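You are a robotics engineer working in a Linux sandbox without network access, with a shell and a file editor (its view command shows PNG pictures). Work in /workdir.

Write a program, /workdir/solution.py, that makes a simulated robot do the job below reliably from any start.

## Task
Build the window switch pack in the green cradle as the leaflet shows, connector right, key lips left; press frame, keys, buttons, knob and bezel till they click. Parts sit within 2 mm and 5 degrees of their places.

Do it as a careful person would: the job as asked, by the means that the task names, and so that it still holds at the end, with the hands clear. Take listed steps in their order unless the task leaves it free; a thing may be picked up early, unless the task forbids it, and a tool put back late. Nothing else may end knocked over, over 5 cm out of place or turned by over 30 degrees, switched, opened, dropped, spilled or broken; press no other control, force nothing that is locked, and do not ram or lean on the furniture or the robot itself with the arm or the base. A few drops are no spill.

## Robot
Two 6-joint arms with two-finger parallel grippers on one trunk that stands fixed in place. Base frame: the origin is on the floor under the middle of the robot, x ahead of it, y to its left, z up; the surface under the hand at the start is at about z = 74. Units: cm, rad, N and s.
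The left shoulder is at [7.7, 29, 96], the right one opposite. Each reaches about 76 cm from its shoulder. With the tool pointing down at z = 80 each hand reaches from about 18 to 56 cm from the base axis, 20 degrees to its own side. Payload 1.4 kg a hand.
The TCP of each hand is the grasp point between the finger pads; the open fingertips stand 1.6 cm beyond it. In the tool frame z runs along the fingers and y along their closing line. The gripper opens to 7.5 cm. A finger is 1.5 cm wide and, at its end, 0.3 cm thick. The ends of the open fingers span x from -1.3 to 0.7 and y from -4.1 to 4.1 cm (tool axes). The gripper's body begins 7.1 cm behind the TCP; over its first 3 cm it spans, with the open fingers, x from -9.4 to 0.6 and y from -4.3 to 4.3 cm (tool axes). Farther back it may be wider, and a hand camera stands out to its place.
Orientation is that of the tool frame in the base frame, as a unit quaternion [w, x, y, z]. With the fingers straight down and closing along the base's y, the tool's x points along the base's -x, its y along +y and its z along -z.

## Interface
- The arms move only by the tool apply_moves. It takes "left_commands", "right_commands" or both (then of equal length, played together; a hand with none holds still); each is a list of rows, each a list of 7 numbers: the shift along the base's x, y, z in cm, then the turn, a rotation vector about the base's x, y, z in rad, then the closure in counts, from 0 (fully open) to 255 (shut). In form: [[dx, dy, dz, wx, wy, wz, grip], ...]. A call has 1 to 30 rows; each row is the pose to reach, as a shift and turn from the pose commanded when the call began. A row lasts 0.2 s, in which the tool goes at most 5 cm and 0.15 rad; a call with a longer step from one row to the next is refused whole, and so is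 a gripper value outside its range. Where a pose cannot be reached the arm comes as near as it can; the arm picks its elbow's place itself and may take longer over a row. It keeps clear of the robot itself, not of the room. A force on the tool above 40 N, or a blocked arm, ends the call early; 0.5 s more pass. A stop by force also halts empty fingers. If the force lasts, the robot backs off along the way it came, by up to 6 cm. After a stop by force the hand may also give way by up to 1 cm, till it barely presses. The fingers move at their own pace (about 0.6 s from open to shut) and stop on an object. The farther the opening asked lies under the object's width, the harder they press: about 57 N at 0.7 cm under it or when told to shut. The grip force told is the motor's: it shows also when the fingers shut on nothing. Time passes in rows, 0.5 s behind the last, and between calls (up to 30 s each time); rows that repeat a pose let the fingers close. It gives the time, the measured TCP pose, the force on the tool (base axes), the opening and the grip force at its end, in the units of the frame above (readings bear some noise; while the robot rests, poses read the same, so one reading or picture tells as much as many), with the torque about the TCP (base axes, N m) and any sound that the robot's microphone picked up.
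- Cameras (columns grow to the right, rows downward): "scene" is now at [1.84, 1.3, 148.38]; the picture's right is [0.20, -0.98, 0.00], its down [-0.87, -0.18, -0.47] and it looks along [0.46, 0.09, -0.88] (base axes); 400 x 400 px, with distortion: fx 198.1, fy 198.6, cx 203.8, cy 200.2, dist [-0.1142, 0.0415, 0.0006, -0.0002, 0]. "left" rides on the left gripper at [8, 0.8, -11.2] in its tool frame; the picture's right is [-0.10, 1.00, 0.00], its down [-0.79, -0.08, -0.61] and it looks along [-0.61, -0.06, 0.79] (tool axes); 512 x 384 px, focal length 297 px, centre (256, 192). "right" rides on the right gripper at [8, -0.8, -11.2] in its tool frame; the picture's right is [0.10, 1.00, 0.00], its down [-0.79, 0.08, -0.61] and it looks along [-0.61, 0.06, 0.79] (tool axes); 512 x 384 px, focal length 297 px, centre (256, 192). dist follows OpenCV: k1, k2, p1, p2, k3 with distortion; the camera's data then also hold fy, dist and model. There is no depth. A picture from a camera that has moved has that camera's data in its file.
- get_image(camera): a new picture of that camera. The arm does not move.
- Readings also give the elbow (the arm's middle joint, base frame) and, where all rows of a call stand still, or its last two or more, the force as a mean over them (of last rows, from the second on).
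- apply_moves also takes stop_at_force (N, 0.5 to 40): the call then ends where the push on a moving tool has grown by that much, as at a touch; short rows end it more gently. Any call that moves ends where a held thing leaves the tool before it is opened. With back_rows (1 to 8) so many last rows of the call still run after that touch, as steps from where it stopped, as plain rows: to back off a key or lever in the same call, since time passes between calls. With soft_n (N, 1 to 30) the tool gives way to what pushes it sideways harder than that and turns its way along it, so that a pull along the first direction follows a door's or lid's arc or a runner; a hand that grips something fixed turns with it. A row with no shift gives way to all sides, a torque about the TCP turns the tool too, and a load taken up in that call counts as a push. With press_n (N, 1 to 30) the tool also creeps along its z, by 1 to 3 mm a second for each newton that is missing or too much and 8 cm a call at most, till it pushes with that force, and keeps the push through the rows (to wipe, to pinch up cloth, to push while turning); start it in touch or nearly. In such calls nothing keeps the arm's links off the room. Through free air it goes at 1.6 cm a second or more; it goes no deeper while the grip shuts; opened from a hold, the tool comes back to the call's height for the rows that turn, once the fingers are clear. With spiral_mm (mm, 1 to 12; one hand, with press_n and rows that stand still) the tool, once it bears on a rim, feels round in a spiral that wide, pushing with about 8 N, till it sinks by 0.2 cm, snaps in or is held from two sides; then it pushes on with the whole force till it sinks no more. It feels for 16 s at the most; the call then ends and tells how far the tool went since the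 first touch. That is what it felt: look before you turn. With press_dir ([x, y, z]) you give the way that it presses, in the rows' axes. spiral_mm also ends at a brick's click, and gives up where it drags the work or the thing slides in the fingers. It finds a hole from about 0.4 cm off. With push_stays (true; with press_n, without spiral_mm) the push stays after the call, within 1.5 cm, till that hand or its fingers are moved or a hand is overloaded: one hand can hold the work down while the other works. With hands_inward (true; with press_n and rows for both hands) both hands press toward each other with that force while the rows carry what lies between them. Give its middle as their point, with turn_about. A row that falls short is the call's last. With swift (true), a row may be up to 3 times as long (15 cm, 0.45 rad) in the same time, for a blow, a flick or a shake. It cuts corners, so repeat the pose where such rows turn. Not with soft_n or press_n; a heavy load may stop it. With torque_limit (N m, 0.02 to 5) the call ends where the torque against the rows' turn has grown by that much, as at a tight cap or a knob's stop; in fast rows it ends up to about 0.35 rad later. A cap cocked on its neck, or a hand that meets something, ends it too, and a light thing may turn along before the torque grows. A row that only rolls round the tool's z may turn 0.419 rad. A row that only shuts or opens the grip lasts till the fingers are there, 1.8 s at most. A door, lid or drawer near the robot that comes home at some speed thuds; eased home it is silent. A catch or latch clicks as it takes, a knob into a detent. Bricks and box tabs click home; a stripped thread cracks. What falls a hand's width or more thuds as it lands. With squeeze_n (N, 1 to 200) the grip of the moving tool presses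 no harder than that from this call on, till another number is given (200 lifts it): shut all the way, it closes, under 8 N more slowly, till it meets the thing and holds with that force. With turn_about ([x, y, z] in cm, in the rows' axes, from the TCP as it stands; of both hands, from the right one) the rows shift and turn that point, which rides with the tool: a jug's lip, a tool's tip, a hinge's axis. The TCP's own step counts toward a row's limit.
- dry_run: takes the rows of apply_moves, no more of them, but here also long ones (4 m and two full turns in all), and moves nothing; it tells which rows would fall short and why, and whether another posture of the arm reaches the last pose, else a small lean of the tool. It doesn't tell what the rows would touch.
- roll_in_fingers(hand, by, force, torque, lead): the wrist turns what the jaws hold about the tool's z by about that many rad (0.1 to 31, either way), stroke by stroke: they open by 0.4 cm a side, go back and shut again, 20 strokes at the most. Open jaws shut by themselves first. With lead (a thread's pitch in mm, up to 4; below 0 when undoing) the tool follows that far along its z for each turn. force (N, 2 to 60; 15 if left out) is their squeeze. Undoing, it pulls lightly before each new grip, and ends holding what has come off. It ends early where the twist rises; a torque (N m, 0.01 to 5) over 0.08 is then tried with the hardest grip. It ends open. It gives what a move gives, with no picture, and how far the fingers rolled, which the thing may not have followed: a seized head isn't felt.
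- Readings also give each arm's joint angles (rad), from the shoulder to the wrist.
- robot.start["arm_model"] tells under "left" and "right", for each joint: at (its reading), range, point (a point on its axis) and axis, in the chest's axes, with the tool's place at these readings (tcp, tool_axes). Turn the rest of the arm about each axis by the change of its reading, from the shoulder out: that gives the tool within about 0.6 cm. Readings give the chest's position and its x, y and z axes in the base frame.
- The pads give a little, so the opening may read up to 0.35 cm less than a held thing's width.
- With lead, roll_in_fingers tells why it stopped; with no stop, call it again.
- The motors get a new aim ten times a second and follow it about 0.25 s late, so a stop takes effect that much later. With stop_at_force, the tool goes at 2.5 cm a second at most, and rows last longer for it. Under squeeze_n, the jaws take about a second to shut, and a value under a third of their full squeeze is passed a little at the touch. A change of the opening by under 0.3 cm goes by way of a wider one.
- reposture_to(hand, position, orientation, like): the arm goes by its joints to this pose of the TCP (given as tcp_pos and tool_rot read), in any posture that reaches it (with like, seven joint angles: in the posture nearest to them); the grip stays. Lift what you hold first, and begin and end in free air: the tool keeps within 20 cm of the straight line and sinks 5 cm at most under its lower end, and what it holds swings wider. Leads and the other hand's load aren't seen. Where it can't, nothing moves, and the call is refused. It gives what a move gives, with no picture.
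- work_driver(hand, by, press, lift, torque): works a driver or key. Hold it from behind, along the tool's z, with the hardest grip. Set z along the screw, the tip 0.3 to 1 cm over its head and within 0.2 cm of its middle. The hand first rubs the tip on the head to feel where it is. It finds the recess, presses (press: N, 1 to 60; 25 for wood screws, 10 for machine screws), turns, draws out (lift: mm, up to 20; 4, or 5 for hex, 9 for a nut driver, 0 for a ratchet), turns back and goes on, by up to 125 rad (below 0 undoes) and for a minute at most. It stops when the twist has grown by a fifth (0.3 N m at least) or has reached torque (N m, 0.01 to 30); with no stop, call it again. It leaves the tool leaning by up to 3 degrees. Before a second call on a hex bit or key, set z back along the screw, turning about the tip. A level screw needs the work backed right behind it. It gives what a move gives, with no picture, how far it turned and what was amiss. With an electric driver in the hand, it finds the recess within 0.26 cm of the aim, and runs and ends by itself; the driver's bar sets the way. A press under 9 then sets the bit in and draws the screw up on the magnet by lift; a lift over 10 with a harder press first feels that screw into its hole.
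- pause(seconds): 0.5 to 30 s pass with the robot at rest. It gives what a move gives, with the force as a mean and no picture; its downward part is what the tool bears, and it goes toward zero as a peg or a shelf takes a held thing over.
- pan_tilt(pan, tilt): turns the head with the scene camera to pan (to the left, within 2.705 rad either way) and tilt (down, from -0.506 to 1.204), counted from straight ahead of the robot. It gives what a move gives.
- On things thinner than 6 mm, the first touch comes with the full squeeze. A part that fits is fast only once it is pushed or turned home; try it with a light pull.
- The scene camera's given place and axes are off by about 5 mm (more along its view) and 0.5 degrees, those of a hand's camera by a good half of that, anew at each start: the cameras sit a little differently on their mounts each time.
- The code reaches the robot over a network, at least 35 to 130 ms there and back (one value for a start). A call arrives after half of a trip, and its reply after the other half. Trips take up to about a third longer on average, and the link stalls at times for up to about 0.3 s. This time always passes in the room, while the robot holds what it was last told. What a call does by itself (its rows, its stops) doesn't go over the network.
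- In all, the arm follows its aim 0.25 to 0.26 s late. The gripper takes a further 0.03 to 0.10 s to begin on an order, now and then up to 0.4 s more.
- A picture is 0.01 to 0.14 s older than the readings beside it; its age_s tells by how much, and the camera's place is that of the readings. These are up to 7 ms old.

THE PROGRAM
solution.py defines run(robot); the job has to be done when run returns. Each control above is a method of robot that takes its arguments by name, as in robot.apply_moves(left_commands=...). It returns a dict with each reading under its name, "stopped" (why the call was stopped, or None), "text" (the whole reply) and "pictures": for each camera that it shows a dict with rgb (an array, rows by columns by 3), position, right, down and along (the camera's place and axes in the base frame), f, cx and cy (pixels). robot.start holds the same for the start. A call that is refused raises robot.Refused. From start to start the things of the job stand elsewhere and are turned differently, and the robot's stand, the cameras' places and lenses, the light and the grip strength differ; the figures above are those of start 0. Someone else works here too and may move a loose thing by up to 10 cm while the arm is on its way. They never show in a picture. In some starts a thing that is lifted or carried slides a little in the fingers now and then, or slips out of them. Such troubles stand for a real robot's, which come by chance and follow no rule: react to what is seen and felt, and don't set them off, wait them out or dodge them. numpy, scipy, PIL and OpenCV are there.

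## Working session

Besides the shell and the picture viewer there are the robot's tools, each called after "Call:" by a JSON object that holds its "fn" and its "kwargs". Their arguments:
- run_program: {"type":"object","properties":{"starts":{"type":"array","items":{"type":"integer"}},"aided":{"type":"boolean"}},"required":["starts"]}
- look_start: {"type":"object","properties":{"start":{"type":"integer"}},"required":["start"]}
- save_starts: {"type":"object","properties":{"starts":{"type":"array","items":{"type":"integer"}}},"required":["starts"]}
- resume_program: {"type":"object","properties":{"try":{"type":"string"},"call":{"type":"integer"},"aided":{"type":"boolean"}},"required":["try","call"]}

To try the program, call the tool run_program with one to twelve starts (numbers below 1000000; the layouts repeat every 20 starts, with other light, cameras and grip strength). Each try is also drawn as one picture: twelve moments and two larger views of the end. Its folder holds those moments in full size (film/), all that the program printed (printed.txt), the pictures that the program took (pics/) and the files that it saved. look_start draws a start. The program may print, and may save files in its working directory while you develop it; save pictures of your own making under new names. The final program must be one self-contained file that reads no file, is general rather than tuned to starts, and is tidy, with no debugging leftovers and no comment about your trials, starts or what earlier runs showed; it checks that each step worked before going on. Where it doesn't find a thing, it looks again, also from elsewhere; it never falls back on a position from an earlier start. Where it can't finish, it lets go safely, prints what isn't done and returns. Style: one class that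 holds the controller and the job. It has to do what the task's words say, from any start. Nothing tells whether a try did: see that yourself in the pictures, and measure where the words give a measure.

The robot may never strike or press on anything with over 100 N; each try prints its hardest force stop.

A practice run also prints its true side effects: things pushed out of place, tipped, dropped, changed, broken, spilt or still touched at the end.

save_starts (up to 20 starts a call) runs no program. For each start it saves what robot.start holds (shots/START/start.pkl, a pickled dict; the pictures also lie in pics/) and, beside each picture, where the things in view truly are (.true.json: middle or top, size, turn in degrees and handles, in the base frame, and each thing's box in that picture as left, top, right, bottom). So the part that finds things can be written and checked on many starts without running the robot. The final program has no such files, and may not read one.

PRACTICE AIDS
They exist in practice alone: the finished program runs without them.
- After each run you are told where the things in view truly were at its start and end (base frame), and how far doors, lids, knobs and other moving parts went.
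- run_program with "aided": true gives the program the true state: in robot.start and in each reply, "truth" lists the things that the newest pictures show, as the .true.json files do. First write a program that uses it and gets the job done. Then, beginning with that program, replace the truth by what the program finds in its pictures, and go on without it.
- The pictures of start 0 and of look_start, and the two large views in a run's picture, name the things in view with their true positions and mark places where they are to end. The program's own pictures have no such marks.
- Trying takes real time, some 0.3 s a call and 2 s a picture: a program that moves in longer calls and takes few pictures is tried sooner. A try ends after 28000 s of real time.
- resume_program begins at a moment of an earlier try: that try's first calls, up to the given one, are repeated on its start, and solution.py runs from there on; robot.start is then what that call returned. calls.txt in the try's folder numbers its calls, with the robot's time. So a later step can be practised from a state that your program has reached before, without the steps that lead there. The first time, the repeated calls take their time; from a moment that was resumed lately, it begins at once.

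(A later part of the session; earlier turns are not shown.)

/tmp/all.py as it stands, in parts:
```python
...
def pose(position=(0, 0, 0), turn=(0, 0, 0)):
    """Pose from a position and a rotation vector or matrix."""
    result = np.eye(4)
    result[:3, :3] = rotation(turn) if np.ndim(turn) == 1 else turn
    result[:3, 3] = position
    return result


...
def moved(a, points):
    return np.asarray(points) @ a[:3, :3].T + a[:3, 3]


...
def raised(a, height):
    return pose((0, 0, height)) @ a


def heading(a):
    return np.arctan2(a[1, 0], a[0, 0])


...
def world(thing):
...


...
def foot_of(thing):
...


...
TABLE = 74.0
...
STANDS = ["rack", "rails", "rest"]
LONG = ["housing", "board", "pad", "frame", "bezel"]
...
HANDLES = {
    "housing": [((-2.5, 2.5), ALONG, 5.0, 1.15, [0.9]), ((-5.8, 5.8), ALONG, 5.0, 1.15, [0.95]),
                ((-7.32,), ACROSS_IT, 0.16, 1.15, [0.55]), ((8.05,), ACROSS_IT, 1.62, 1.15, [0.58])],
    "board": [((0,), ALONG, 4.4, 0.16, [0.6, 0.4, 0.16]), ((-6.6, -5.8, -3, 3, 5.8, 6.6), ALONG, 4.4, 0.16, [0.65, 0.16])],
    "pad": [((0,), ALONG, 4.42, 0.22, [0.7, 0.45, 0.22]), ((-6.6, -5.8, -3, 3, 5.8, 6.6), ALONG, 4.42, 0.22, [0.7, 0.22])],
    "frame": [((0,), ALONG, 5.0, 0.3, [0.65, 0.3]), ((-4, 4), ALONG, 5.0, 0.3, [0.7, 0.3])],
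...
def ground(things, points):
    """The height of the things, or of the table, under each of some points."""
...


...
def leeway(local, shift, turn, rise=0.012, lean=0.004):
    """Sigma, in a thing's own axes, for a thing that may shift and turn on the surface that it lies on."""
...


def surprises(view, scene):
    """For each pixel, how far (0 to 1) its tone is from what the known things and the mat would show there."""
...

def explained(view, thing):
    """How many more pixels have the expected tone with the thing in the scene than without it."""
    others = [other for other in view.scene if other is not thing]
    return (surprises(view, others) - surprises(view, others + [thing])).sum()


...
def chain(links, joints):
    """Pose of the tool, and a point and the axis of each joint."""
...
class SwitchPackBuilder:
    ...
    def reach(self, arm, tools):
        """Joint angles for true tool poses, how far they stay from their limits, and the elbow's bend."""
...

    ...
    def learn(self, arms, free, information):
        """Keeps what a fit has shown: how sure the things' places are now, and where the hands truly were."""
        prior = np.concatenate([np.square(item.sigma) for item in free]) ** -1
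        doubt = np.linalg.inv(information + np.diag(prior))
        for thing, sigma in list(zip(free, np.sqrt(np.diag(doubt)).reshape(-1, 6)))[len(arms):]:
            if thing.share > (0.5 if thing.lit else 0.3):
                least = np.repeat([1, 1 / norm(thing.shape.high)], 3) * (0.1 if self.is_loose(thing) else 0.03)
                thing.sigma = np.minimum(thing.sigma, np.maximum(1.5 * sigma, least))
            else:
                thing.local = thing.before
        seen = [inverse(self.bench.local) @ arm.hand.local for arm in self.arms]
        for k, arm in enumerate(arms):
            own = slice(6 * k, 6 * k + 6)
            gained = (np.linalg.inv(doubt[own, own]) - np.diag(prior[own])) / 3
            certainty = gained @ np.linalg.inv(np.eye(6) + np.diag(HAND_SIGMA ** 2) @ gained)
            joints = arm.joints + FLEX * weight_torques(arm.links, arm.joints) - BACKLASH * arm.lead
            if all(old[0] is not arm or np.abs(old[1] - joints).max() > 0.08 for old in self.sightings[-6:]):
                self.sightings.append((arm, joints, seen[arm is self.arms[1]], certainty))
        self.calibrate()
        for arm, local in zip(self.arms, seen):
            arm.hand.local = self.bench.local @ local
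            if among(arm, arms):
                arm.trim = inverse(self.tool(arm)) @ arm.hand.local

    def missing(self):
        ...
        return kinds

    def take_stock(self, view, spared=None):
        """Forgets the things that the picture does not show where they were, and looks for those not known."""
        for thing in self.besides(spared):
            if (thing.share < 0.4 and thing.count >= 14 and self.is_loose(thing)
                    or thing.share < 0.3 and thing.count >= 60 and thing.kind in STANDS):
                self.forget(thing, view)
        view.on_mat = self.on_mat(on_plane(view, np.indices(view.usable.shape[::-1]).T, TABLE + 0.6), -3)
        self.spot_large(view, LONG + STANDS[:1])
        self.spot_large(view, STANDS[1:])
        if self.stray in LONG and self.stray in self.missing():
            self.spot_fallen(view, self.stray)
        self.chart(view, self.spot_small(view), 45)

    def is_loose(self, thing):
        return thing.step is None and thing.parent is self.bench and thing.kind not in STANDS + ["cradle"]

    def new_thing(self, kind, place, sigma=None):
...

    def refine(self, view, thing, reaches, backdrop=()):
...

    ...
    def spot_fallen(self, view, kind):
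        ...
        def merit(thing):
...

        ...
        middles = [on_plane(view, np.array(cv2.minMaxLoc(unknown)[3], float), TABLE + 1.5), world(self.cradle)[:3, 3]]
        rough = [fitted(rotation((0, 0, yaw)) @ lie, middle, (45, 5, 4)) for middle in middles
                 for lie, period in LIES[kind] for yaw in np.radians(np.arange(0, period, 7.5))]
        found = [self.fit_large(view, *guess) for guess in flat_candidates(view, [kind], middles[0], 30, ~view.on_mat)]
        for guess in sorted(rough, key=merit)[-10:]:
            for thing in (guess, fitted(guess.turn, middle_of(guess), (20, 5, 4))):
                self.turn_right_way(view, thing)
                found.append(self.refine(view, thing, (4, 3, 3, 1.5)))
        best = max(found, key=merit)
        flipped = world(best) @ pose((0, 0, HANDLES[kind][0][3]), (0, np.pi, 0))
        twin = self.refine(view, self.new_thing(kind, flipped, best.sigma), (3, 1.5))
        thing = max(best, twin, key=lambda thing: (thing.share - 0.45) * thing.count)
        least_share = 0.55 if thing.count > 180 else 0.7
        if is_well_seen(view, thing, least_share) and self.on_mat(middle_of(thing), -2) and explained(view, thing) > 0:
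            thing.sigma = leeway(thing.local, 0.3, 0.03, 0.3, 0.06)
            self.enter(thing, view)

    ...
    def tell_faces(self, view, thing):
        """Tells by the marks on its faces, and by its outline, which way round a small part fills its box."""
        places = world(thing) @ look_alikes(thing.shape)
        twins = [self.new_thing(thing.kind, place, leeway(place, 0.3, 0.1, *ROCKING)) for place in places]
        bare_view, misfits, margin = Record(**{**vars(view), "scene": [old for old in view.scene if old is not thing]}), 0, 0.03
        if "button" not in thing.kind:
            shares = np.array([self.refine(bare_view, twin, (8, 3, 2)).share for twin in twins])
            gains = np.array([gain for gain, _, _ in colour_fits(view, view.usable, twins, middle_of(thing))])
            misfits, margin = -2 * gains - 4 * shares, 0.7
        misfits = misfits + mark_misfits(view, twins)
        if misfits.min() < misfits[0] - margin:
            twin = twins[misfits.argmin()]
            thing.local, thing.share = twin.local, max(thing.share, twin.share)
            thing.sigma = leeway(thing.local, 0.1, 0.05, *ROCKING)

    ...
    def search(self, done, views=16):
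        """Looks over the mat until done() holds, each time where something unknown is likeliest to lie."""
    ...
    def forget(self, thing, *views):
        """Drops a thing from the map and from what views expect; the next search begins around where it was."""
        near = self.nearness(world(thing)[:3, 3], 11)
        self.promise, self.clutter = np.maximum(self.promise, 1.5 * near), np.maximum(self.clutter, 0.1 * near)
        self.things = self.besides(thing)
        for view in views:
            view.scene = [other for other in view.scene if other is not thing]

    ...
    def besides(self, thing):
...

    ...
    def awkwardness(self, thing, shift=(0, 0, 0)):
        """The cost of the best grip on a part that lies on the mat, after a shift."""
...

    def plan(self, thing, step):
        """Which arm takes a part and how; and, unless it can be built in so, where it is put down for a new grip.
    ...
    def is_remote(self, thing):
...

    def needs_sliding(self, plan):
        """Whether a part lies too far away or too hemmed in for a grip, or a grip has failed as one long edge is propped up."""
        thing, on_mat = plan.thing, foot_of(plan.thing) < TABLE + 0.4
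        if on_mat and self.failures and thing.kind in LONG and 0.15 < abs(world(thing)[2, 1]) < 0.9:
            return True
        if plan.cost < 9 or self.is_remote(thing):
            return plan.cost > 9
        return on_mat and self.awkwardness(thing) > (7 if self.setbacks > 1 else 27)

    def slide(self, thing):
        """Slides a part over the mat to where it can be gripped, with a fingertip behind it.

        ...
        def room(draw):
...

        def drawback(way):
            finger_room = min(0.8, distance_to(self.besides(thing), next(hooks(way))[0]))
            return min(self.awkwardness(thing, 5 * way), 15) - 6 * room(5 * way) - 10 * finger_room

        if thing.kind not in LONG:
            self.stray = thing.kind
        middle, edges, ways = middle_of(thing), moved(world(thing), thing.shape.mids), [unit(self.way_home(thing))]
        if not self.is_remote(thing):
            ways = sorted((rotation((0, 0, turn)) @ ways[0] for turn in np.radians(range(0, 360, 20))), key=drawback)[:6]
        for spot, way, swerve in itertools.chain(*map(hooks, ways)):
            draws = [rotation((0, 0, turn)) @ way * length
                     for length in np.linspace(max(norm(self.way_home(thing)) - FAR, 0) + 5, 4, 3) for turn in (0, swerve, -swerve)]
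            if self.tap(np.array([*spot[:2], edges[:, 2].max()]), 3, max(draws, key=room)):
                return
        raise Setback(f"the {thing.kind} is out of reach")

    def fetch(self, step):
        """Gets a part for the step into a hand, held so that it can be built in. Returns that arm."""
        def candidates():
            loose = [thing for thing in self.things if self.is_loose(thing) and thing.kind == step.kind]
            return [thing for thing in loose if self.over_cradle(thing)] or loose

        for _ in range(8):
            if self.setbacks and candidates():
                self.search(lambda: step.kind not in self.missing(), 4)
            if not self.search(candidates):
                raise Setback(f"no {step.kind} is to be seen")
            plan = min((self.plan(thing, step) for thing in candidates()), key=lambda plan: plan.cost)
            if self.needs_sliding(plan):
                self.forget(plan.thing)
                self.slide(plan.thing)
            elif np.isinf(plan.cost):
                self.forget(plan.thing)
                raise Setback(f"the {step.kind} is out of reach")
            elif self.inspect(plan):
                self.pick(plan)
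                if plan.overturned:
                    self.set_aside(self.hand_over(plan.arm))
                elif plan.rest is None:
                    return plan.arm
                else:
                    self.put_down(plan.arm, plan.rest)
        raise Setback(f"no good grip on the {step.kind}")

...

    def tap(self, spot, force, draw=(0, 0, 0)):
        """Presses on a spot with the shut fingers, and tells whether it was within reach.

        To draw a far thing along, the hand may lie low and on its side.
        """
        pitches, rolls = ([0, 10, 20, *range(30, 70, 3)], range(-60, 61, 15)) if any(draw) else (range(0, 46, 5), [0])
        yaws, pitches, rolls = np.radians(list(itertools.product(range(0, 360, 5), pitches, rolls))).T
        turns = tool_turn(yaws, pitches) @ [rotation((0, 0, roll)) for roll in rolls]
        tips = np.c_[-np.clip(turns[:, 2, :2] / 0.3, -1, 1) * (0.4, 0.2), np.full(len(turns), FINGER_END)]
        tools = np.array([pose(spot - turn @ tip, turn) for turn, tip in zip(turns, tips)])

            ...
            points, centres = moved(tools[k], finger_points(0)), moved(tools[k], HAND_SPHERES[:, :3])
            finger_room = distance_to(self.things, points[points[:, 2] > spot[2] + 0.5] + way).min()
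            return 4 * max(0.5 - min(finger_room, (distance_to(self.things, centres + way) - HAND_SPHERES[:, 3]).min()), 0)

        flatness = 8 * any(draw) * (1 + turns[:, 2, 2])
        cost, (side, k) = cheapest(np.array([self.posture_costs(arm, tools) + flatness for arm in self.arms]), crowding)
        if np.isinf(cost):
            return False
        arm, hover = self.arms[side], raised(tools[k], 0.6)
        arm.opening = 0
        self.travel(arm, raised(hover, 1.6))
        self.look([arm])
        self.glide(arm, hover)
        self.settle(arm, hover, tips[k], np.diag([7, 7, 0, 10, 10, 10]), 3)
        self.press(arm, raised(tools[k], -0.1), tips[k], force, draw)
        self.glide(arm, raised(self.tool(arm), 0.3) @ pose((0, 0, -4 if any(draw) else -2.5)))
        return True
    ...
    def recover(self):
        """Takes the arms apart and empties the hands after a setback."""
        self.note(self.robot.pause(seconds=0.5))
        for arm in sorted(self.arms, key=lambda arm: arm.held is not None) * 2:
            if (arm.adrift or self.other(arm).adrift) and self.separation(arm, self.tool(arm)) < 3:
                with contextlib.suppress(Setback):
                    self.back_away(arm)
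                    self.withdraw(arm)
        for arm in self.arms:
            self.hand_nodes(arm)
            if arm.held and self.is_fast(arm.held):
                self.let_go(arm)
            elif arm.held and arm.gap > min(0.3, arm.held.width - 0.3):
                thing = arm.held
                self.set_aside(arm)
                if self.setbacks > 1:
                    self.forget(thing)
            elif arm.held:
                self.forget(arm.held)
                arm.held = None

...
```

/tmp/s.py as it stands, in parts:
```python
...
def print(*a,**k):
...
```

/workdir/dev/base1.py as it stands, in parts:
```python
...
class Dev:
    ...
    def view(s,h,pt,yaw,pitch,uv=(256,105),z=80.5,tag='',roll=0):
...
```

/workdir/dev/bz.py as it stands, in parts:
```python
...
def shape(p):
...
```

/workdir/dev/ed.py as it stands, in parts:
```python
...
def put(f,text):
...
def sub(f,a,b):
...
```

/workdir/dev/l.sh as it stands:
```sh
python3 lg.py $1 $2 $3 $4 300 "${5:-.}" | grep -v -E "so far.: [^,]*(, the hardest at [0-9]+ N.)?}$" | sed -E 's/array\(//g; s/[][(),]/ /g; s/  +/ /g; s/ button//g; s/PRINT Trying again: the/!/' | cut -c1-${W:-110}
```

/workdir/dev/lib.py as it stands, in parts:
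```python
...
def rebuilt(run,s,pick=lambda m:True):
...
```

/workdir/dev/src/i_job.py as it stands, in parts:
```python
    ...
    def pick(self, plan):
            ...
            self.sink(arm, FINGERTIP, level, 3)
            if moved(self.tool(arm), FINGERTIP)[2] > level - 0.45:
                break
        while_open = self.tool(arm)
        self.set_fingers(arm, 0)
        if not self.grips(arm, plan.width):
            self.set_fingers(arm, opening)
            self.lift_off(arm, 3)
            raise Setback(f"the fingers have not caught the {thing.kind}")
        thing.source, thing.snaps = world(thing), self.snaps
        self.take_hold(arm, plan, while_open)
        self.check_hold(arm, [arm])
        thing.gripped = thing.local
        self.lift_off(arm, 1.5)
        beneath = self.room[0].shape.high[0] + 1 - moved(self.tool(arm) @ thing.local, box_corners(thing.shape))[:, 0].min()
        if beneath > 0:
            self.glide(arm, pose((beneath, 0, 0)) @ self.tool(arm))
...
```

```bash
cd /workdir/dev; python3 - <<'E'
from ed import *
sub('d','def explained(view, thing):','''def is_buried(thing, things):
    """Whether most of a thing would lie under the others."""
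    points = moved(world(thing), thing.shape.mids)
    return np.median(ground(things, points) - points[:, 2]) > 0.15


def explained(view, thing):''')
sub('g','''        best = max(found, key=merit)
''','''        best = max(found, key=lambda thing: (not is_buried(thing, self.things), merit(thing)))
''')
put('i','''
    def needs_sliding(self, plan):
        """Whether a part lies too far away or too hemmed in for a grip, or is a flat one that grips have failed on."""
        thing, on_mat = plan.thing, foot_of(plan.thing) < TABLE + 0.4
        propped_up = 0.15 < abs(world(thing)[2, 1]) < 0.9
        if on_mat and thing.kind in LONG and len(self.failures) >= (1 if propped_up or plan.cost > 4 else 2):
            return True
        if plan.cost < 9 or self.is_remote(thing):
            return plan.cost > 9
        return on_mat and self.awkwardness(thing) > (7 if self.setbacks > 1 else 27)
''')
sub('i','''        for spot, way, swerve in itertools.chain(*map(hooks, ways)):''','''        top = edges[:, 2].max()
        level = min(top, TABLE + HANDLES[thing.kind.split()[-1]][0][3])
        for spot, way, swerve in itertools.chain(*map(hooks, ways)):''')
sub('i','''            if self.tap(np.array([*spot[:2], edges[:, 2].max()]), 3, max(draws, key=room)):
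                return
''','''            if self.tap(np.array([*spot[:2], level]), 3, max(draws, key=room), top - level):
                return self.failures.clear()
''')
sub('i','''    def tap(self, spot, force, draw=(0, 0, 0)):
        """Presses on a spot with the shut fingers, and tells whether it was within reach.
''','''    def tap(self, spot, force, draw=(0, 0, 0), depth=0):
        """Presses with the shut fingers on a spot, so deep beside a thing, and tells whether it was within reach.
''')
sub('i','raised(tools[k], 0.6)','raised(tools[k], depth + 0.6)')
sub('i','''        for _ in range(8):
            if self.setbacks and candidates():''','''        if self.setbacks > 1:
            self.search(lambda: set(STANDS).isdisjoint(self.missing()), 2)
        for _ in range(8):
            if self.setbacks and candidates():''')
E
cat > t.py <<'E'
exec(open('lib.py').read())
import re
for run,s in [(37,99),(38,99),(35,81),(29,65),(37,101),(28,60),(37,106),(28,70),(30,90),(36,99),(38,105),(38,122),(36,111),(36,113)]:
    def pick(m): return any(t['kind'] in STANDS and t['share']<.6 and t['count']>=60 for t in m['things'])
    for k,(b,m,V) in enumerate(rebuilt(run,s,pick)):
        if k>2: break
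        for t in b.things:
            if t.kind in STANDS and t.share<.6 and t.count>=60 and len(V)==1:
                a=(t.local[:2,3].round(1),round(t.share,2),round(t.count))
                t.sigma=leeway(t.local,2,.02);b.refine(V[0],t,(40,12,4,2))
                print(run,s,m['n'],t.kind,*a,'->',t.local[:2,3].round(1),round(np.degrees(heading(t.local))),round(t.share,2),round(t.count))
for b,m,V in rebuilt(38,105,lambda m:m['n'] in(199,201,203,205,211)):
    b.stray='pad';b.things=[t for t in b.things if t.kind!='pad'];V[0].scene=[t for t in V[0].scene if t.kind!='pad'];b.take_stock(V[0]);print(m['n'],[(t.local[:3,3].round(1),t.share,t.count) for t in b.things if t.kind=='pad'])
E
python3 t.py; S=420 python3 show.py 038 105 199:xx+ 201:xx+ 203:xx+
```

```text
37 99 33 rails [-20.8  -0.2] 0.45 68 -> [-20.8  -1.3] 180 0.51 55
37 99 86 rails [-20.8  -0.9] 0.57 122 -> [-20.8  -0.9] 180 0.56 109
37 99 130 rails [-20.8  -1.2] 0.6 125 -> [-20.8  -1.7] 180 0.58 91
38 99 33 rails [-20.8  -2.5] 0.47 215 -> [-20.8  -3.9] 180 0.51 221
38 99 119 rest [-20.8 -16.4] 0.58 105 -> [-20.8 -16.4] 180 0.58 105
38 99 121 rails [-20.8  -3.2] 0.6 173 -> [-20.8  -3.3] 180 0.61 173
35 81 19 rails [-20.8  -7.7] 0.27 63 -> [-20.3  -6.5] -180 0.25 63
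28 60 140 rails [-20.7  -2.2] 0.47 90 -> [-20.8  -3.9] 180 0.99 86
28 60 153 rails [-20.8  -2.3] 0.55 102 -> [-20.8  -3.9] 180 0.99 133
28 60 155 rails [-20.7  -2.3] 0.52 78 -> [-20.8  -3.9] 180 1.0 105
37 106 47 rails [-20.8  -3.9] 0.57 72 -> [-20.8  -3.6] 90 0.63 81
28 70 136 rails [-20.8  -3.9] 0.33 60 -> [-20.6  -3.9] 90 0.33 60
28 70 177 rails [-20.7  -3.9] 0.36 100 -> [-20.7  -3.9] 90 0.37 100
28 70 182 rails [-20.7  -3.9] 0.42 109 -> [-20.4  -3.9] 90 0.42 108
30 90 158 rails [-20.8  -3.9] 0.36 93 -> [-20.8  -3.9] 90 0.36 94
30 90 163 rails [-20.8  -3.9] 0.42 102 -> [-20.7  -3.9] 90 0.41 102
30 90 247 rails [-20.8  -3.9] 0.58 89 -> [-20.8  -5. ] 90 0.71 79
36 99 95 rails [-20.8  -3.9] 0.58 174 -> [-20.8  -3.9] -180 0.59 174
36 99 102 rails [-20.8  -3.7] 0.57 121 -> [-20.8  -3.8] -180 0.58 122
36 99 129 rest [-20.7 -16.4] 0.6 108 -> [-20.7 -16.4] -180 0.6 108
38 105 107 rails [-20.9  -3.9] 0.47 133 -> [-20.8  -4.4] -180 0.5 126
38 105 191 rails [-20.8  -3.9] 0.54 70 -> [-20.8  -5.6] 180 0.63 86
38 122 71 rails [-20.8  -5.4] 0.24 68 -> [-21.3  -4.9] 91 0.21 61
38 122 83 rails [-20.8  -5.4] 0.32 68 -> [-21.4  -4.4] 90 0.23 42
199 []
201 []
203 []
205 [(array([ 0.5, 19.1,  1.1]), np.float64(0.7093799502314043), np.float64(102.0))]
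211 []
```

View /tmp/m.png

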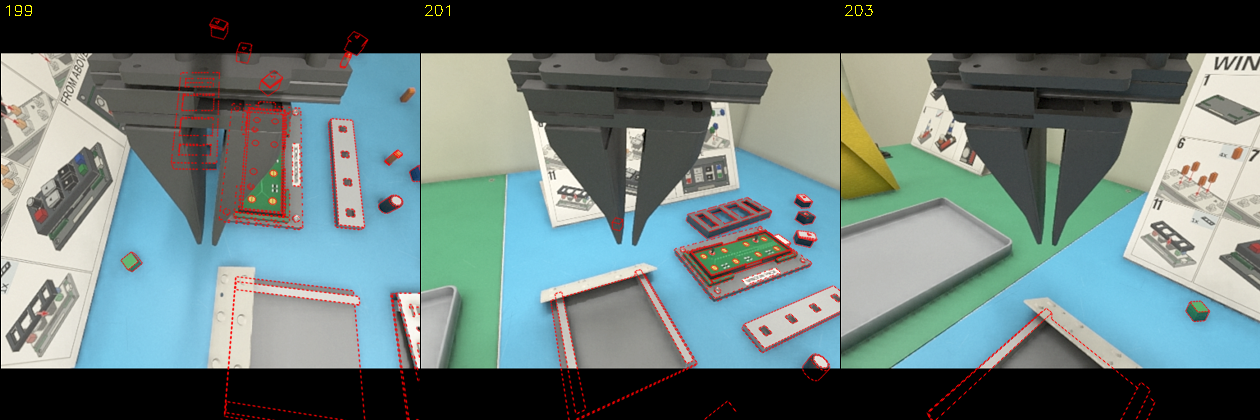

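```bash
cd /workdir/dev; python3 - <<'E'
from ed import *
sub('g','''            if thing.share > (0.5 if thing.lit else 0.3):''','''            if thing.share > (0.75 if thing.kind in STANDS else 0.5 if thing.lit else 0.3):''')
sub('g','''        for thing in self.besides(spared):
            if (thing''','''        for thing in self.besides(spared):
            if thing.kind == "rails" and thing.share < 0.75 and thing.count >= 60:
                self.review_rails(view, thing)
            if (thing''')
sub('g','''    def is_loose(self, thing):''','''    def review_rails(self, view, rails):
        """Tries other places for the rails, which may have been half covered when they were found."""
        places = [world(rails) @ pose(turn=(0, 0, yaw)) @ pose((0, y, 0)) for yaw in (0, np.pi / 2) for y in (-4, -2, 0, 2, 4)]
        twins = [self.new_thing("rails", place, leeway(place, 1, 0.1)) for place in places]
        best = max((self.refine(without(view, rails), twin, (24, 8, 4, 3, 1.5)) for twin in twins),
                   key=lambda twin: (twin.share - 0.5) * twin.count)
        if best.share > 0.85 and best.count >= 60:
            rails.local, rails.share = best.local, best.share

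    def is_loose(self, thing):''')
sub('g','''        bare_view, misfits, margin = Record(**{**vars(view), "scene": [old for old in view.scene if old is not thing]}), 0, 0.03
''','''        misfits, margin = 0, 0.03
''')
sub('g','self.refine(bare_view, twin,','self.refine(without(view, thing), twin,')
sub('g','''            view.scene = [other for other in view.scene if other is not thing]''','''            view.scene = without(view, thing).scene''')
put('d','''
def explained(view, thing):
    """How many more pixels have the expected tone with the thing in the scene than without it."""
    others = without(view, thing).scene
    return (surprises(view, others) - surprises(view, others + [thing])).sum()
''')
sub('d','def explained(view, thing):','''def without(view, thing):
    """A copy of a view that does not expect the thing."""
    return Record(**{**vars(view), "scene": [other for other in view.scene if other is not thing]})


def explained(view, thing):''')
sub('i','''- 6 * room(5 * way) - 10 * finger_room''','''- 6 * room(5 * way) - 10 * finger_room + 40 * max(way @ uphill, 0)''')
sub('i','''        if not self.is_remote(thing):
            ways''','''        if not self.is_remote(thing):
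            uphill = -world(thing)[:3, :3] @ np.trunc(1.4 * world(thing)[2, :3])
            ways''')
E
cat > t.py <<'E'
exec(open('lib.py').read())
import re
for run,s in [(37,99),(38,99),(35,81),(28,60),(37,106),(28,70),(30,90),(36,99),(38,105),(38,122),(36,111),(36,113)]:
    def pick(m): return len(m['cams'])==1 and any(t['kind']=='rails' and t['share']<.75 and t['count']>=60 for t in m['things'])
    o=[]
    for k,(b,m,V) in enumerate(rebuilt(run,s,pick)):
        if k>3: break
        t=next(t for t in b.things if t.kind=='rails');a=t.local;t0=time.process_time()
        b.review_rails(V[0],t)
        o.append('-' if a is t.local else f"{a[1,3]:.1f}->{t.local[1,3]:.1f}/{np.degrees(heading(t.local)):.0f} {t.share:.2f}")
    print(run,s,o,round(time.process_time()-t0,1))
E
python3 t.py
```

```text
37 99 ['-0.2->-4.0/-180 0.97', '-0.4->-3.9/-180 0.98', '-0.5->-3.9/-180 0.99', '-'] 0.3
38 99 ['-', '-', '-', '-'] 0.4
35 81 ['-', '-'] 0.4
28 60 ['-2.2->-3.9/180 0.99', '-2.3->-3.8/180 0.99', '-2.3->-3.9/180 0.99', '-2.3->-3.9/180 1.00'] 0.4
37 106 ['-3.9->-3.9/-180 0.99', '-3.9->-3.9/180 1.00', '-3.9->-3.9/180 0.99', '-3.8->-3.9/-180 0.99'] 0.3
28 70 ['-', '-3.9->-3.9/-180 1.00', '-3.9->-3.9/-180 0.99', '-3.9->-3.9/180 1.00'] 0.3
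30 90 ['-3.9->-3.9/-180 0.98', '-3.9->-3.9/-180 1.00', '-3.9->-3.9/180 0.98', '-3.9->-4.0/180 1.00'] 0.3
36 99 ['-', '-', '-', '-'] 0.4
38 105 ['-', '-', '-', '-'] 0.3
38 122 ['-', '-', '-5.4->-3.9/180 1.00', '-'] 0.3
36 111 [] 0.4
36 113 [] 0.5
```

```bash
cd /workdir/dev; cat src/*.py tap.py e13.py e17.py > ../solution.py; python3 chk.py
```

```text
unused: ['os'] ['__init__', 'build']
```

Call:
{"fn": "run_program", "kwargs": {"starts": [99,105,122,124,126,127], "aided": true}}

```text
start 99: the program ran to its end; ended at 572 s after 261 calls; force stops 0; side effects: none; picture: runs/039_start99/film.png
truly, at the start (base frame, cm): dark grey housing middle [44.7, 30.5, 74.9], turned -45.0 degrees; green circuit board middle [34.5, 30.3, 74.1], turned -46.0 degrees; silicone key pad middle [24.6, 20.9, 75.5], turned -43.0 degrees; orange pusher middle [53.0, 18.5, 75.0], turned 51.0 degrees; orange pusher middle [47.6, -3.3, 75.0], turned 118.0 degrees; orange pusher middle [43.4, 21.5, 75.0], turned 108.0 degrees; orange pusher middle [53.7, -2.5, 75.0], turned -153.0 degrees; white guide frame middle [26.3, 6.2, 75.3], turned -47.0 degrees; silver window key middle [58.6, 3.7, 74.9], turned -38.0 degrees; silver window key middle [56.4, 7.3, 74.9], turned -45.0 degrees; black window key middle [52.4, 1.4, 74.9], turned -171.0 degrees; black window key middle [56.8, -5.8, 74.9], turned -94.0 degrees; red push button middle [63.2, 0.1, 74.7], turned 34.0 degrees; blue push button middle [32.7, -2.1, 74.7], turned 108.0 degrees; green push button middle [46.4, -8.4, 74.7], turned -18.0 degrees; black mirror knob middle [34.2, 14.0, 75.0], turned 40.0 degrees
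truly, at the end (base frame, cm): dark grey housing middle [46.8, 11.2, 75.7], turned -45.0 degrees; green circuit board middle [46.3, 11.7, 75.5], turned -45.0 degrees; silicone key pad middle [46.2, 11.7, 75.8], turned -45.0 degrees; orange pusher middle [53.0, 18.5, 75.0], turned 51.0 degrees; orange pusher middle [43.4, 21.5, 75.0], turned 108.0 degrees; orange pusher middle [53.7, -2.5, 75.0], turned -153.0 degrees; white guide frame middle [46.3, 11.7, 76.7], turned -44.0 degrees; silver window key middle [58.6, 3.7, 74.9], turned -38.0 degrees; silver window key middle [56.4, 7.3, 74.9], turned -45.0 degrees; black window key middle [52.4, 1.4, 74.9], turned -171.0 degrees; black window key middle [56.8, -5.8, 74.9], turned -94.0 degrees; red push button middle [63.2, 0.1, 74.7], turned 34.0 degrees; green push button middle [46.4, -8.4, 74.7], turned -18.0 degrees; black mirror knob middle [34.2, 14.0, 75.0], turned 40.0 degrees; grey trim bezel middle [64.4, 8.4, 74.7], turned 137.0 degrees; leaflet middle [67.0, 31.3, 87.3], turned -49.0 degrees
truly, parts that move: door turns from 0 (shut) to 100 (open) degrees: 0 at the start, 0 to 0 on the way, 0 at the end
4 1

start 105: the program ran to its end; ended at 1040 s after 414 calls; force stops 0; side effects: none; picture: runs/039_start105/film.png
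truly, at the start (base frame, cm): dark grey housing middle [58.4, -10.4, 74.9], turned -93.0 degrees; green circuit board middle [49.4, -8.9, 75.4], turned -89.0 degrees; silicone key pad middle [41.0, -7.9, 75.5], turned -92.0 degrees; orange pusher middle [35.0, -31.5, 75.0], turned 131.0 degrees; orange pusher middle [39.6, -48.3, 75.0], turned 170.0 degrees; orange pusher middle [31.6, -42.1, 75.0], turned -176.0 degrees; orange pusher middle [32.6, -18.4, 75.0], turned -22.0 degrees; white guide frame middle [33.7, -8.0, 75.7], turned -84.0 degrees; silver window key middle [50.5, -42.9, 74.9], turned 47.0 degrees; black window key middle [37.7, -52.3, 74.9], turned 149.0 degrees; red push button middle [28.4, -19.4, 74.7], turned -6.0 degrees; blue push button middle [31.8, -29.8, 74.7], turned 95.0 degrees; black mirror knob middle [36.2, -25.0, 75.0], turned -32.0 degrees; grey trim bezel middle [60.3, -35.8, 74.7], turned -85.0 degrees; grey tray middle [46.8, 17.5, 75.1], turned -90.0 degrees
truly, at the end (base frame, cm): dark grey housing middle [51.0, -30.2, 75.7], turned -90.0 degrees; silicone key pad middle [50.9, -29.5, 75.8], turned -90.0 degrees; orange pusher middle [35.0, -31.5, 75.0], turned 131.0 degrees; orange pusher middle [39.6, -48.3, 75.0], turned 170.0 degrees; orange pusher middle [31.6, -42.1, 75.0], turned -176.0 degrees; orange pusher middle [32.6, -18.4, 75.0], turned -22.0 degrees; white guide frame middle [51.0, -29.5, 76.7], turned -90.0 degrees; silver window key middle [50.5, -42.9, 74.9], turned 47.0 degrees; silver window key middle [59.5, -54.5, 74.9], turned 167.0 degrees; black window key middle [55.0, -48.9, 74.9], turned -96.0 degrees; black window key middle [37.7, -52.3, 74.9], turned 149.0 degrees; red push button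 middle [28.4, -19.4, 74.7], turned -6.0 degrees; blue push button middle [31.8, -29.8, 74.7], turned 95.0 degrees; green push button middle [64.9, -15.1, 74.7], turned -131.0 degrees; black mirror knob middle [36.2, -25.0, 75.0], turned -32.0 degrees; grey trim bezel middle [60.3, -35.8, 74.7], turned -85.0 degrees
4 1

start 122: the program ran to its end; ended at 1497 s after 485 calls; force stops 0; side effects: none; picture: runs/039_start122/film.png
truly, at the start (base frame, cm): dark grey housing middle [47.3, 36.5, 74.9], turned -57.0 degrees; green circuit board middle [38.3, 32.9, 75.4], turned -46.0 degrees; silicone key pad middle [31.5, 27.4, 75.5], turned -44.0 degrees; orange pusher middle [62.0, 24.9, 75.0], turned -109.0 degrees; orange pusher middle [50.0, -9.8, 75.0], turned -106.0 degrees; orange pusher middle [37.7, 18.3, 75.0], turned -86.0 degrees; orange pusher middle [47.8, 2.6, 75.0], turned -30.0 degrees; white guide frame middle [23.8, 19.1, 75.3], turned -35.0 degrees; silver window key middle [53.8, 1.5, 74.9], turned 57.0 degrees; silver window key middle [67.1, 8.3, 74.9], turned -42.0 degrees; black window key middle [58.4, 3.3, 74.9], turned -49.0 degrees; black window key middle [64.3, -1.3, 74.9], turned -29.0 degrees; red push button middle [58.9, 21.7, 74.7], turned -109.0 degrees; blue push button middle [35.3, 16.3, 74.7], turned 158.0 degrees; green push button middle [43.6, 19.9, 74.7], turned 177.0 degrees; black mirror knob middle [38.1, 6.9, 75.0], turned 44.0 degrees
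truly, at the end (base frame, cm): dark grey housing middle [53.9, 18.2, 75.7], turned -45.0 degrees; green circuit board middle [42.6, 10.0, 74.1], turned -45.0 degrees; silicone key pad middle [31.5, 27.4, 75.5], turned -44.0 degrees; orange pusher middle [50.0, -9.8, 75.0], turned -106.0 degrees; orange pusher middle [37.7, 18.3, 75.0], turned -86.0 degrees; orange pusher middle [47.9, 2.5, 75.0], turned -31.0 degrees; white guide frame middle [23.8, 19.1, 75.3], turned -35.0 degrees; silver window key middle [53.8, 1.5, 74.9], turned 57.0 degrees; silver window key middle [67.1, 8.3, 74.9], turned -42.0 degrees; black window key middle [58.4, 3.3, 74.9], turned -49.0 degrees; black window key middle [64.3, -1.3, 74.9], turned -29.0 degrees; red push button middle [58.9, 21.7, 74.7], turned -109.0 degrees; blue push button middle [35.3, 16.3, 74.7], turned 158.0 degrees; green push button middle [43.6, 19.9, 74.7], turned 177.0 degrees; black mirror knob middle [38.1, 6.9, 75.0], turned 45.0 degrees; grey trim bezel middle [70.3, 16.2, 74.7], turned -51.0 degrees
truly, parts that move: door turns from 0 (shut) to 100 (open) degrees: 0 at the start, 0 to 0 on the way, 0 at the end
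EXC 1

start 124: the program ran to its end; ended at 1083 s after 429 calls; force stops 1, the hardest at 40 N; side effects: none; picture: runs/039_start124/film.png
truly, at the start (base frame, cm): dark grey housing middle [54.1, 28.2, 74.9], turned -41.0 degrees; green circuit board middle [39.9, 27.6, 75.4], turned -58.0 degrees; silicone key pad middle [33.6, 22.7, 75.5], turned -44.0 degrees; orange pusher middle [41.3, 16.1, 75.0], turned 131.0 degrees; orange pusher middle [64.5, -2.2, 75.0], turned 17.0 degrees; orange pusher middle [61.2, 20.4, 75.0], turned 144.0 degrees; orange pusher middle [40.5, 6.4, 75.0], turned -173.0 degrees; white guide frame middle [27.9, 15.2, 75.7], turned -49.0 degrees; silver window key middle [62.3, 2.6, 74.9], turned -24.0 degrees; silver window key middle [59.5, -9.7, 74.9], turned -66.0 degrees; black window key middle [55.1, -4.1, 74.9], turned -53.0 degrees; black window key middle [69.9, -12.4, 74.9], turned 114.0 degrees; red push button middle [50.6, -6.8, 74.7], turned -166.0 degrees; blue push button middle [48.6, 39.8, 74.7], turned -4.0 degrees; green push button middle [49.7, -15.1, 74.7], turned 56.0 degrees; black mirror knob middle [38.9, 0.3, 75.0], turned 25.0 degrees
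truly, at the end (base frame, cm): dark grey housing middle [53.9, 11.2, 75.7], turned -45.0 degrees; silicone key pad middle [53.4, 11.8, 75.8], turned -45.0 degrees; orange pusher middle [39.7, 18.0, 75.0], turned 134.0 degrees; orange pusher middle [64.5, -2.2, 75.0], turned 17.0 degrees; orange pusher middle [61.2, 20.4, 75.0], turned 144.0 degrees; orange pusher middle [40.5, 6.4, 75.0], turned -173.0 degrees; white guide frame middle [30.9, 17.5, 75.5], turned -45.0 degrees; silver window key middle [62.3, 2.6, 74.9], turned -24.0 degrees; silver window key middle [59.5, -9.7, 74.9], turned -66.0 degrees; black window key middle [55.1, -4.1, 74.9], turned -53.0 degrees; black window key middle [69.9, -12.4, 74.9], turned 114.0 degrees; red push button middle [50.6, -6.8, 74.7], turned -166.0 degrees; green push button middle [49.7, -15.1, 74.7], turned 56.0 degrees; black mirror knob middle [38.9, 0.3, 75.0], turned 25.0 degrees; grey trim bezel middle [72.4, 4.4, 74.7], turned 128.0 degrees; grey tray middle [17.2, 41.9, 75.1], turned -45.0 degrees
truly, parts that move: door turns from 0 (shut) to 100 (open) degrees: 0 at the start, 0 to 0 on the way, 0 at the end
EXC 3

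start 126: the program ran to its end; ended at 757 s after 343 calls; force stops 0; side effects: none; picture: runs/039_start126/film.png
truly, at the start (base frame, cm): dark grey housing middle [47.1, 27.9, 74.9], turned -62.0 degrees; green circuit board middle [32.7, 26.9, 75.4], turned -61.0 degrees; silicone key pad middle [26.0, 22.3, 75.5], turned -46.0 degrees; orange pusher middle [56.0, -8.6, 75.0], turned -147.0 degrees; orange pusher middle [47.3, -8.9, 75.0], turned 93.0 degrees; orange pusher middle [33.0, 3.0, 75.0], turned 29.0 degrees; orange pusher middle [50.2, -10.8, 75.0], turned -85.0 degrees; white guide frame middle [44.0, 5.2, 75.6], turned 120.0 degrees; silver window key middle [57.6, 2.5, 74.9], turned -21.0 degrees; silver window key middle [59.2, 11.2, 74.9], turned -66.0 degrees; black window key middle [50.9, -5.1, 74.9], turned -52.0 degrees; black window key middle [39.9, -4.0, 74.9], turned -62.0 degrees; red push button middle [60.7, -2.3, 74.7], turned -6.0 degrees; blue push button middle [30.2, 0.9, 74.7], turned -85.0 degrees; green push button middle [30.4, 8.0, 74.7], turned 156.0 degrees; black mirror knob middle [54.8, -16.1, 75.0], turned -32.0 degrees
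truly, at the end (base frame, cm): dark grey housing middle [46.8, 11.1, 75.7], turned -45.0 degrees; green circuit board middle [46.3, 11.6, 75.5], turned -45.0 degrees; silicone key pad middle [46.3, 11.6, 75.8], turned -45.0 degrees; white guide frame middle [46.3, 11.6, 76.7], turned -45.0 degrees; silver window key middle [57.6, 2.5, 74.9], turned -21.0 degrees; silver window key middle [59.2, 11.2, 74.9], turned -66.0 degrees; black window key middle [39.9, -4.0, 74.9], turned -62.0 degrees; red push button middle [60.7, -2.3, 74.7], turned -6.0 degrees; grey trim bezel middle [70.4, -7.2, 74.7], turned 48.0 degrees; leaflet middle [73.3, 26.4, 87.3], turned -47.0 degrees
truly, parts that move: door turns from 0 (shut) to 100 (open) degrees: 0 at the start, 0 to 0 on the way, 0 at the end
4 1

start 127: the program ran to its end; ended at 655 s after 292 calls; force stops 0; side effects: none; picture: runs/039_start127/film.png
truly, at the start (base frame, cm): dark grey housing middle [64.5, 9.3, 74.9], turned 86.0 degrees; green circuit board middle [56.0, 11.3, 75.4], turned -90.0 degrees; silicone key pad middle [49.2, 10.9, 75.5], turned -96.0 degrees; orange pusher middle [43.5, -24.6, 75.0], turned 47.0 degrees; orange pusher middle [45.0, 1.0, 75.0], turned 149.0 degrees; orange pusher middle [55.1, 20.6, 75.0], turned -96.0 degrees; white guide frame middle [37.7, 10.5, 75.7], turned -93.0 degrees; silver window key middle [59.9, -24.8, 74.9], turned -108.0 degrees; silver window key middle [57.7, -30.7, 74.9], turned -131.0 degrees; black window key middle [49.2, -24.0, 74.9], turned -97.0 degrees; black window key middle [58.9, -38.3, 74.9], turned -74.0 degrees; red push button middle [67.6, -6.5, 74.7], turned -76.0 degrees; blue push button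 middle [36.4, 0.7, 74.7], turned -82.0 degrees; green push button middle [31.5, 13.0, 74.7], turned -40.0 degrees; black mirror knob middle [36.8, -22.5, 75.0], turned -77.0 degrees; grey trim bezel middle [65.8, -19.6, 74.7], turned 90.0 degrees
truly, at the end (base frame, cm): dark grey housing middle [56.0, -10.2, 75.7], turned -90.0 degrees; silicone key pad middle [56.0, -9.5, 75.8], turned -90.0 degrees; orange pusher middle [43.5, -24.6, 75.0], turned 47.0 degrees; orange pusher middle [45.0, 1.0, 75.0], turned 149.0 degrees; orange pusher middle [55.1, 20.6, 75.0], turned -96.0 degrees; orange pusher middle [49.8, 20.2, 75.0], turned -94.0 degrees; white guide frame middle [56.0, -9.5, 76.7], turned -90.0 degrees; silver window key middle [59.9, -24.8, 74.9], turned -108.0 degrees; silver window key middle [57.7, -30.7, 74.9], turned -131.0 degrees; black window key middle [49.2, -24.0, 74.9], turned -97.0 degrees; black window key middle [58.9, -38.3, 74.9], turned -74.0 degrees; red push button middle [67.6, -6.5, 74.7], turned -76.0 degrees; blue push button middle [36.4, 0.7, 74.7], turned -82.0 degrees; green push button middle [31.5, 13.0, 74.7], turned -40.0 degrees; black mirror knob middle [36.8, -22.5, 75.0], turned -79.0 degrees; grey trim bezel middle [65.8, -19.6, 74.7], turned 90.0 degrees
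4 1
```

```bash
cd /workdir/dev; for s in 99 105 122 124 126 127; do echo "== $s"; W=110 sh l.sh 039 $s 0 999 'PRINT|TAP|Error' | grep -v injected | sed -E 's/(TAP [0-9]+).*/\1/; s/fingers have not caught the/nc/; s/PRINT //' | tr '\n' ';'; echo; done; W=120 sh l.sh 039 122 70 200 'plan|new|lost|PRINT|TAP|press' | head -40
```

```text
== 99
INJECT 102 board rails 34.5 29.2 74.8 -45.0 19 74.0 75.6 ;INJECT 150 pad rails 34.0 28.7 75.1 -45.0 23 74.0 76.2 ;! nc pad.;TAP 166;INJECT 232 frame rails 34.0 28.9 75.6 -45.0 22 74.0 77.2 ;
== 105
INJECT 110 board rails 54.2 -8.7 75.0 -90.0 24 74.0 76.0 ;TAP 111;TAP 122;TAP 131;TAP 141;TAP 153;! nc board.;TAP 182;INJECT 241 pad rails 53.7 -8.9 75.3 -90.0 31 74.0 76.6 ;TAP 242;TAP 253;TAP 263;TAP 272;TAP 282;TAP 293;TAP 303;TAP 313;Trying again: no good grip on the pad.;INJECT 380 frame rest 31.0 -8.8 75.4 -90.0 16 74.0 76.8 ;
== 122
INJECT 71 board rack 44.4 9.9 74.7 -45.0 16 74.0 75.4 ;! nc board.;TAP 84;TAP 94;TAP 104;TAP 114;TAP 123;TAP 134;TAP 145;Trying again: no good grip on the board.;TAP 158;TAP 169;TAP 184;TAP 194;TAP 206;TAP 215;TAP 224;TAP 235;Trying again: no good grip on the board.;TAP 245;TAP 254;TAP 263;TAP 272;TAP 285;TAP 297;TAP 307;TAP 317;Trying again: no good grip on the board.;TAP 330;TAP 339;TAP 348;TAP 357;TAP 367;TAP 377;TAP 386;! nc board.;TAP 411;TAP 425;TAP 434;! nc board.;TAP 459;! nc board.;
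== 124
INJECT 81 board rack 48.1 6.1 74.7 -44.0 15 74.0 75.4 ;! nc board.;TAP 99;TAP 108;! nc board.;TAP 131;INJECT 202 pad rack 48.1 6.2 74.8 -46.0 15 74.0 75.6 ;INJECT 260 frame rails 30.7 18.3 75.6 -45.0 21 74.0 77.1 ;! nc frame.;TAP 278;! nc frame.;TAP 303;! nc frame.;TAP 327;! nc frame.;TAP 353;! nc frame.;TAP 379;! left arm stopped short: stopped in row 2 left hand : the force on the tool passed its limit at 40 N the read;TAP 401;! nc frame.;
== 126
! housing has slid in the fingers.;INJECT 105 board rack 39.5 5.0 75.3 -62.0 8 74.6 75.9 ;TAP 156;TAP 164;TAP 172;INJECT 196 pad rails 33.8 28.8 75.1 -45.0 25 74.0 76.2 ;! nc pad.;TAP 211;! nc pad.;TAP 236;INJECT 312 frame rails 34.0 28.8 75.6 -45.0 22 74.0 77.2 ;
== 127
INJECT 120 board rack 43.4 -9.5 74.7 90.0 16 74.0 75.4 ;TAP 123;INJECT 195 pad rack 43.5 -9.7 74.8 -90.0 17 74.0 75.7 ;INJECT 244 frame rack 43.3 -9.5 75.3 -90.0 15 74.0 76.7 ;
+ new pusher@ 9.3 -15.5 .4 44/92 s.79x19
PRINT INJECT 71 board rack 44.4 9.9 74.7 -45.0 16 74.0 75.4 
PRINT Trying again: injected.
plan board@ -0 -12.7 .9 -0/0 s.53x172 'left' 5 5.4 False 
! fingers have not caught the board.
plan board@ -.1 -12.7 .9 -0/1 s.56x185 'left' 15 5.6 False 
+ new board@ -.4 -15.1 0 -4/0 s1.00x153
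plan board@ -.4 -15.1 0 -4/0 s1.00x153 'left' 5 3.6 False 
TAP 84 39.9 5.16 74.16 3 2.49 3.13 0 .044290030093634414
press 3 90 -4.9 18.1 .1 
+ new board@ -.4 -13.8 0 -0/1 s.85x175
plan board@ -.4 -13.8 0 -0/1 s.85x175 'left' 5 13.4 False 
TAP 94 42.19 4.94 74.16 3 1.44 4.79 0 .08066493997978341
press 3 100 -10.1 8.8 .4 
+ new board@ -.9 -13.9 .2 0/1 s.60x232
plan board@ -.9 -13.9 .2 0/1 s.60x232 'left' 1 12.8 True 
TAP 104 41.83 5.22 74.16 3 1.43 4.79 0 .34715226817105815
press 3 110 -11.6 9 .5 
+ new board@ -1.3 -13.8 .1 0/2 s.77x174
plan board@ -1.3 -13.8 .1 0/2 s.77x174 'left' 14 11.7 True 
TAP 114 36.21 16.28 74.16 3 2.61 -3.03 0 .21641907161347262
press 3 119 -4.4 -.5 -.1 
+ new board@ -1.2 -13.8 .1 0/2 s.83x173
plan board@ -1.2 -13.8 .1 0/2 s.83x173 'left' 14 11.5 True 
TAP 123 36.25 10.98 74.16 3 3.58 -1.78 0 .23942770408942238
press 3 130 -3.1 -1.1 0 
+ new board@ -1.2 -13.8 0 -0/1 s.75x186
plan board@ -1.2 -13.8 0 -0/1 s.75x186 'left' 4 12.4 False 
TAP 134 36.27 10.97 74.16 3 4.03 -2 0 .21029484059532422
press 3 139 -4 -0 .5 
+ new board@ -1.2 -13.8 -0 0/0 s1.00x166
plan board@ -1.2 -13.8 -0 0/0 s1.00x166 'left' 10 13.5 True 
TAP 145 41.61 5.51 74.15 3 1.41 4.8 0 .0
press 3 151 -7.3 3.3 -.5 
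PRINT Trying again: no good grip on the board.
+ new board@ -1.2 -13.8 -0 0/0 s.97x186
plan board@ -1.2 -13.8 -0 0/0 s.97x186 'left' 10 13.5 True 
TAP 158 41.6 5.51 74.16 3 1.13 3.84 0 .011820085971748995
press 3 163 -8.1 3.2 -.6 
+ new board@ -1.2 -13.8 -.1 0/0 s.98x181
```

```bash
cd /workdir/dev; W=100 sh l.sh 039 124 258 330 'plan|new|lost|PRINT|TAP|press|settle' | head -24; echo; W=100 sh l.sh 039 105 110 200 'plan|PRINT|TAP|press' | head -24; S=420 python3 show.py 039 124 262:xx+ 280:xx+ 290:xx+
```

```text
- lost frame@ -20.8 -11.1 1.2 -0/0 s.26x260
PRINT INJECT 260 frame rails 30.7 18.3 75.6 -45.0 21 74.0 77.1 
PRINT Trying again: injected.
+ new frame@ -20.8 -11.1 1 -0/23 s.69x260
plan frame@ -20.8 -11.1 1 -0/23 s.69x260 'left' 20 .8 False 
settle#267 -.3 .3 .3 .3
settle#268 -1.3 .9 6.7 3 -.6 .6 7.4 3.5
! fingers have not caught the frame.
plan frame@ -20.8 -11.1 .9 -0/21 s.84x260 'left' 28 1.5 False 
TAP 278 34.12 20.52 74.3 3 -3.25 -2.33 0 2.3763018827997087
settle#281 -1 -.4 -.5 .8
press 3 283 -2.7 .7 12.3 
+ new frame@ -20.8 -11.6 1 0/19 s.72x260
plan frame@ -20.8 -11.6 1 0/19 s.72x260 'left' 23 .8 False 
settle#292 -.7 -.6 .2 .5
settle#293 -1.9 .5 6.5 3 -1.3 .4 6.9 3.5
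! fingers have not caught the frame.
plan frame@ -20.7 -11.6 .8 -0/19 s.75x260 'left' 14 1.7 False 
TAP 303 32 21.99 74.3 3 -2.69 -4.22 0 2.238965209768125
settle#306 -.4 1 -1 .7
press 3 309 -3.5 2.9 16.8 
+ new frame@ -20.6 -11.5 .9 -0/20 s.72x260
plan frame@ -20.6 -11.5 .9 -0/20 s.72x260 'left' 24 .8 False 
settle#316 .5 -.5 -.2 .5

PRINT INJECT 110 board rails 54.2 -8.7 75.0 -90.0 24 74.0 76.0 
PRINT Trying again: injected.
plan board@ -20.8 3.3 .9 -0/24 s.97x199 'left' -27 inf False 
TAP 111 51.02 -9.08 74.16 3 4.99 .33 0 1.8264889707847658
press 3 118 -2.2 7.2 12.3 
plan board@ -20.9 3.5 .9 -0/23 s1.00x187 'left' -28 inf False 
TAP 122 51.21 -10.18 74.16 3 4.97 .57 0 1.7727044178534754
press 3 127 1.1 -1.9 2.2 
plan board@ -20.9 3.5 .8 0/23 s1.00x159 'left' -27 inf False 
TAP 131 53.37 -16.95 74.16 3 1.99 4.59 0 1.69739636951158
press 3 137 -2.8 -2.4 -.8 
plan board@ -21.4 3.8 .8 -0/21 s.99x232 'left' -28 inf False 
TAP 141 52.6 -.15 74.16 3 2.59 -4.27 0 1.5502983622337183
press 3 149 -.6 -.7 -.6 
plan board@ -21.5 3.9 .9 1/19 s.77x240 'left' -28 inf False 
TAP 153 52.66 -.12 74.16 3 2.08 -3.42 0 1.6639416966868907
press 3 159 9.3 4.2 -.2 
plan board@ -20.7 5.5 .2 -171/2 s.81x153 'right' 46 8.7 False 
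plan board@ -20.7 5.6 -.1 8/0 s.88x185 'right' -20 7.7 False 
! fingers have not caught the board.
plan board@ -20.7 5.6 0 9/0 s.80x203 'right' 40 8.0 False 
TAP 182 58.84 -4.27 74.16 3 -.89 -4.92 0 .0725646712634358
press 3 188 31.6 -7.2 -0 
plan board@ -20.3 5.5 0 -172/0 s.81x182 'right' -15 6.2 False 
```

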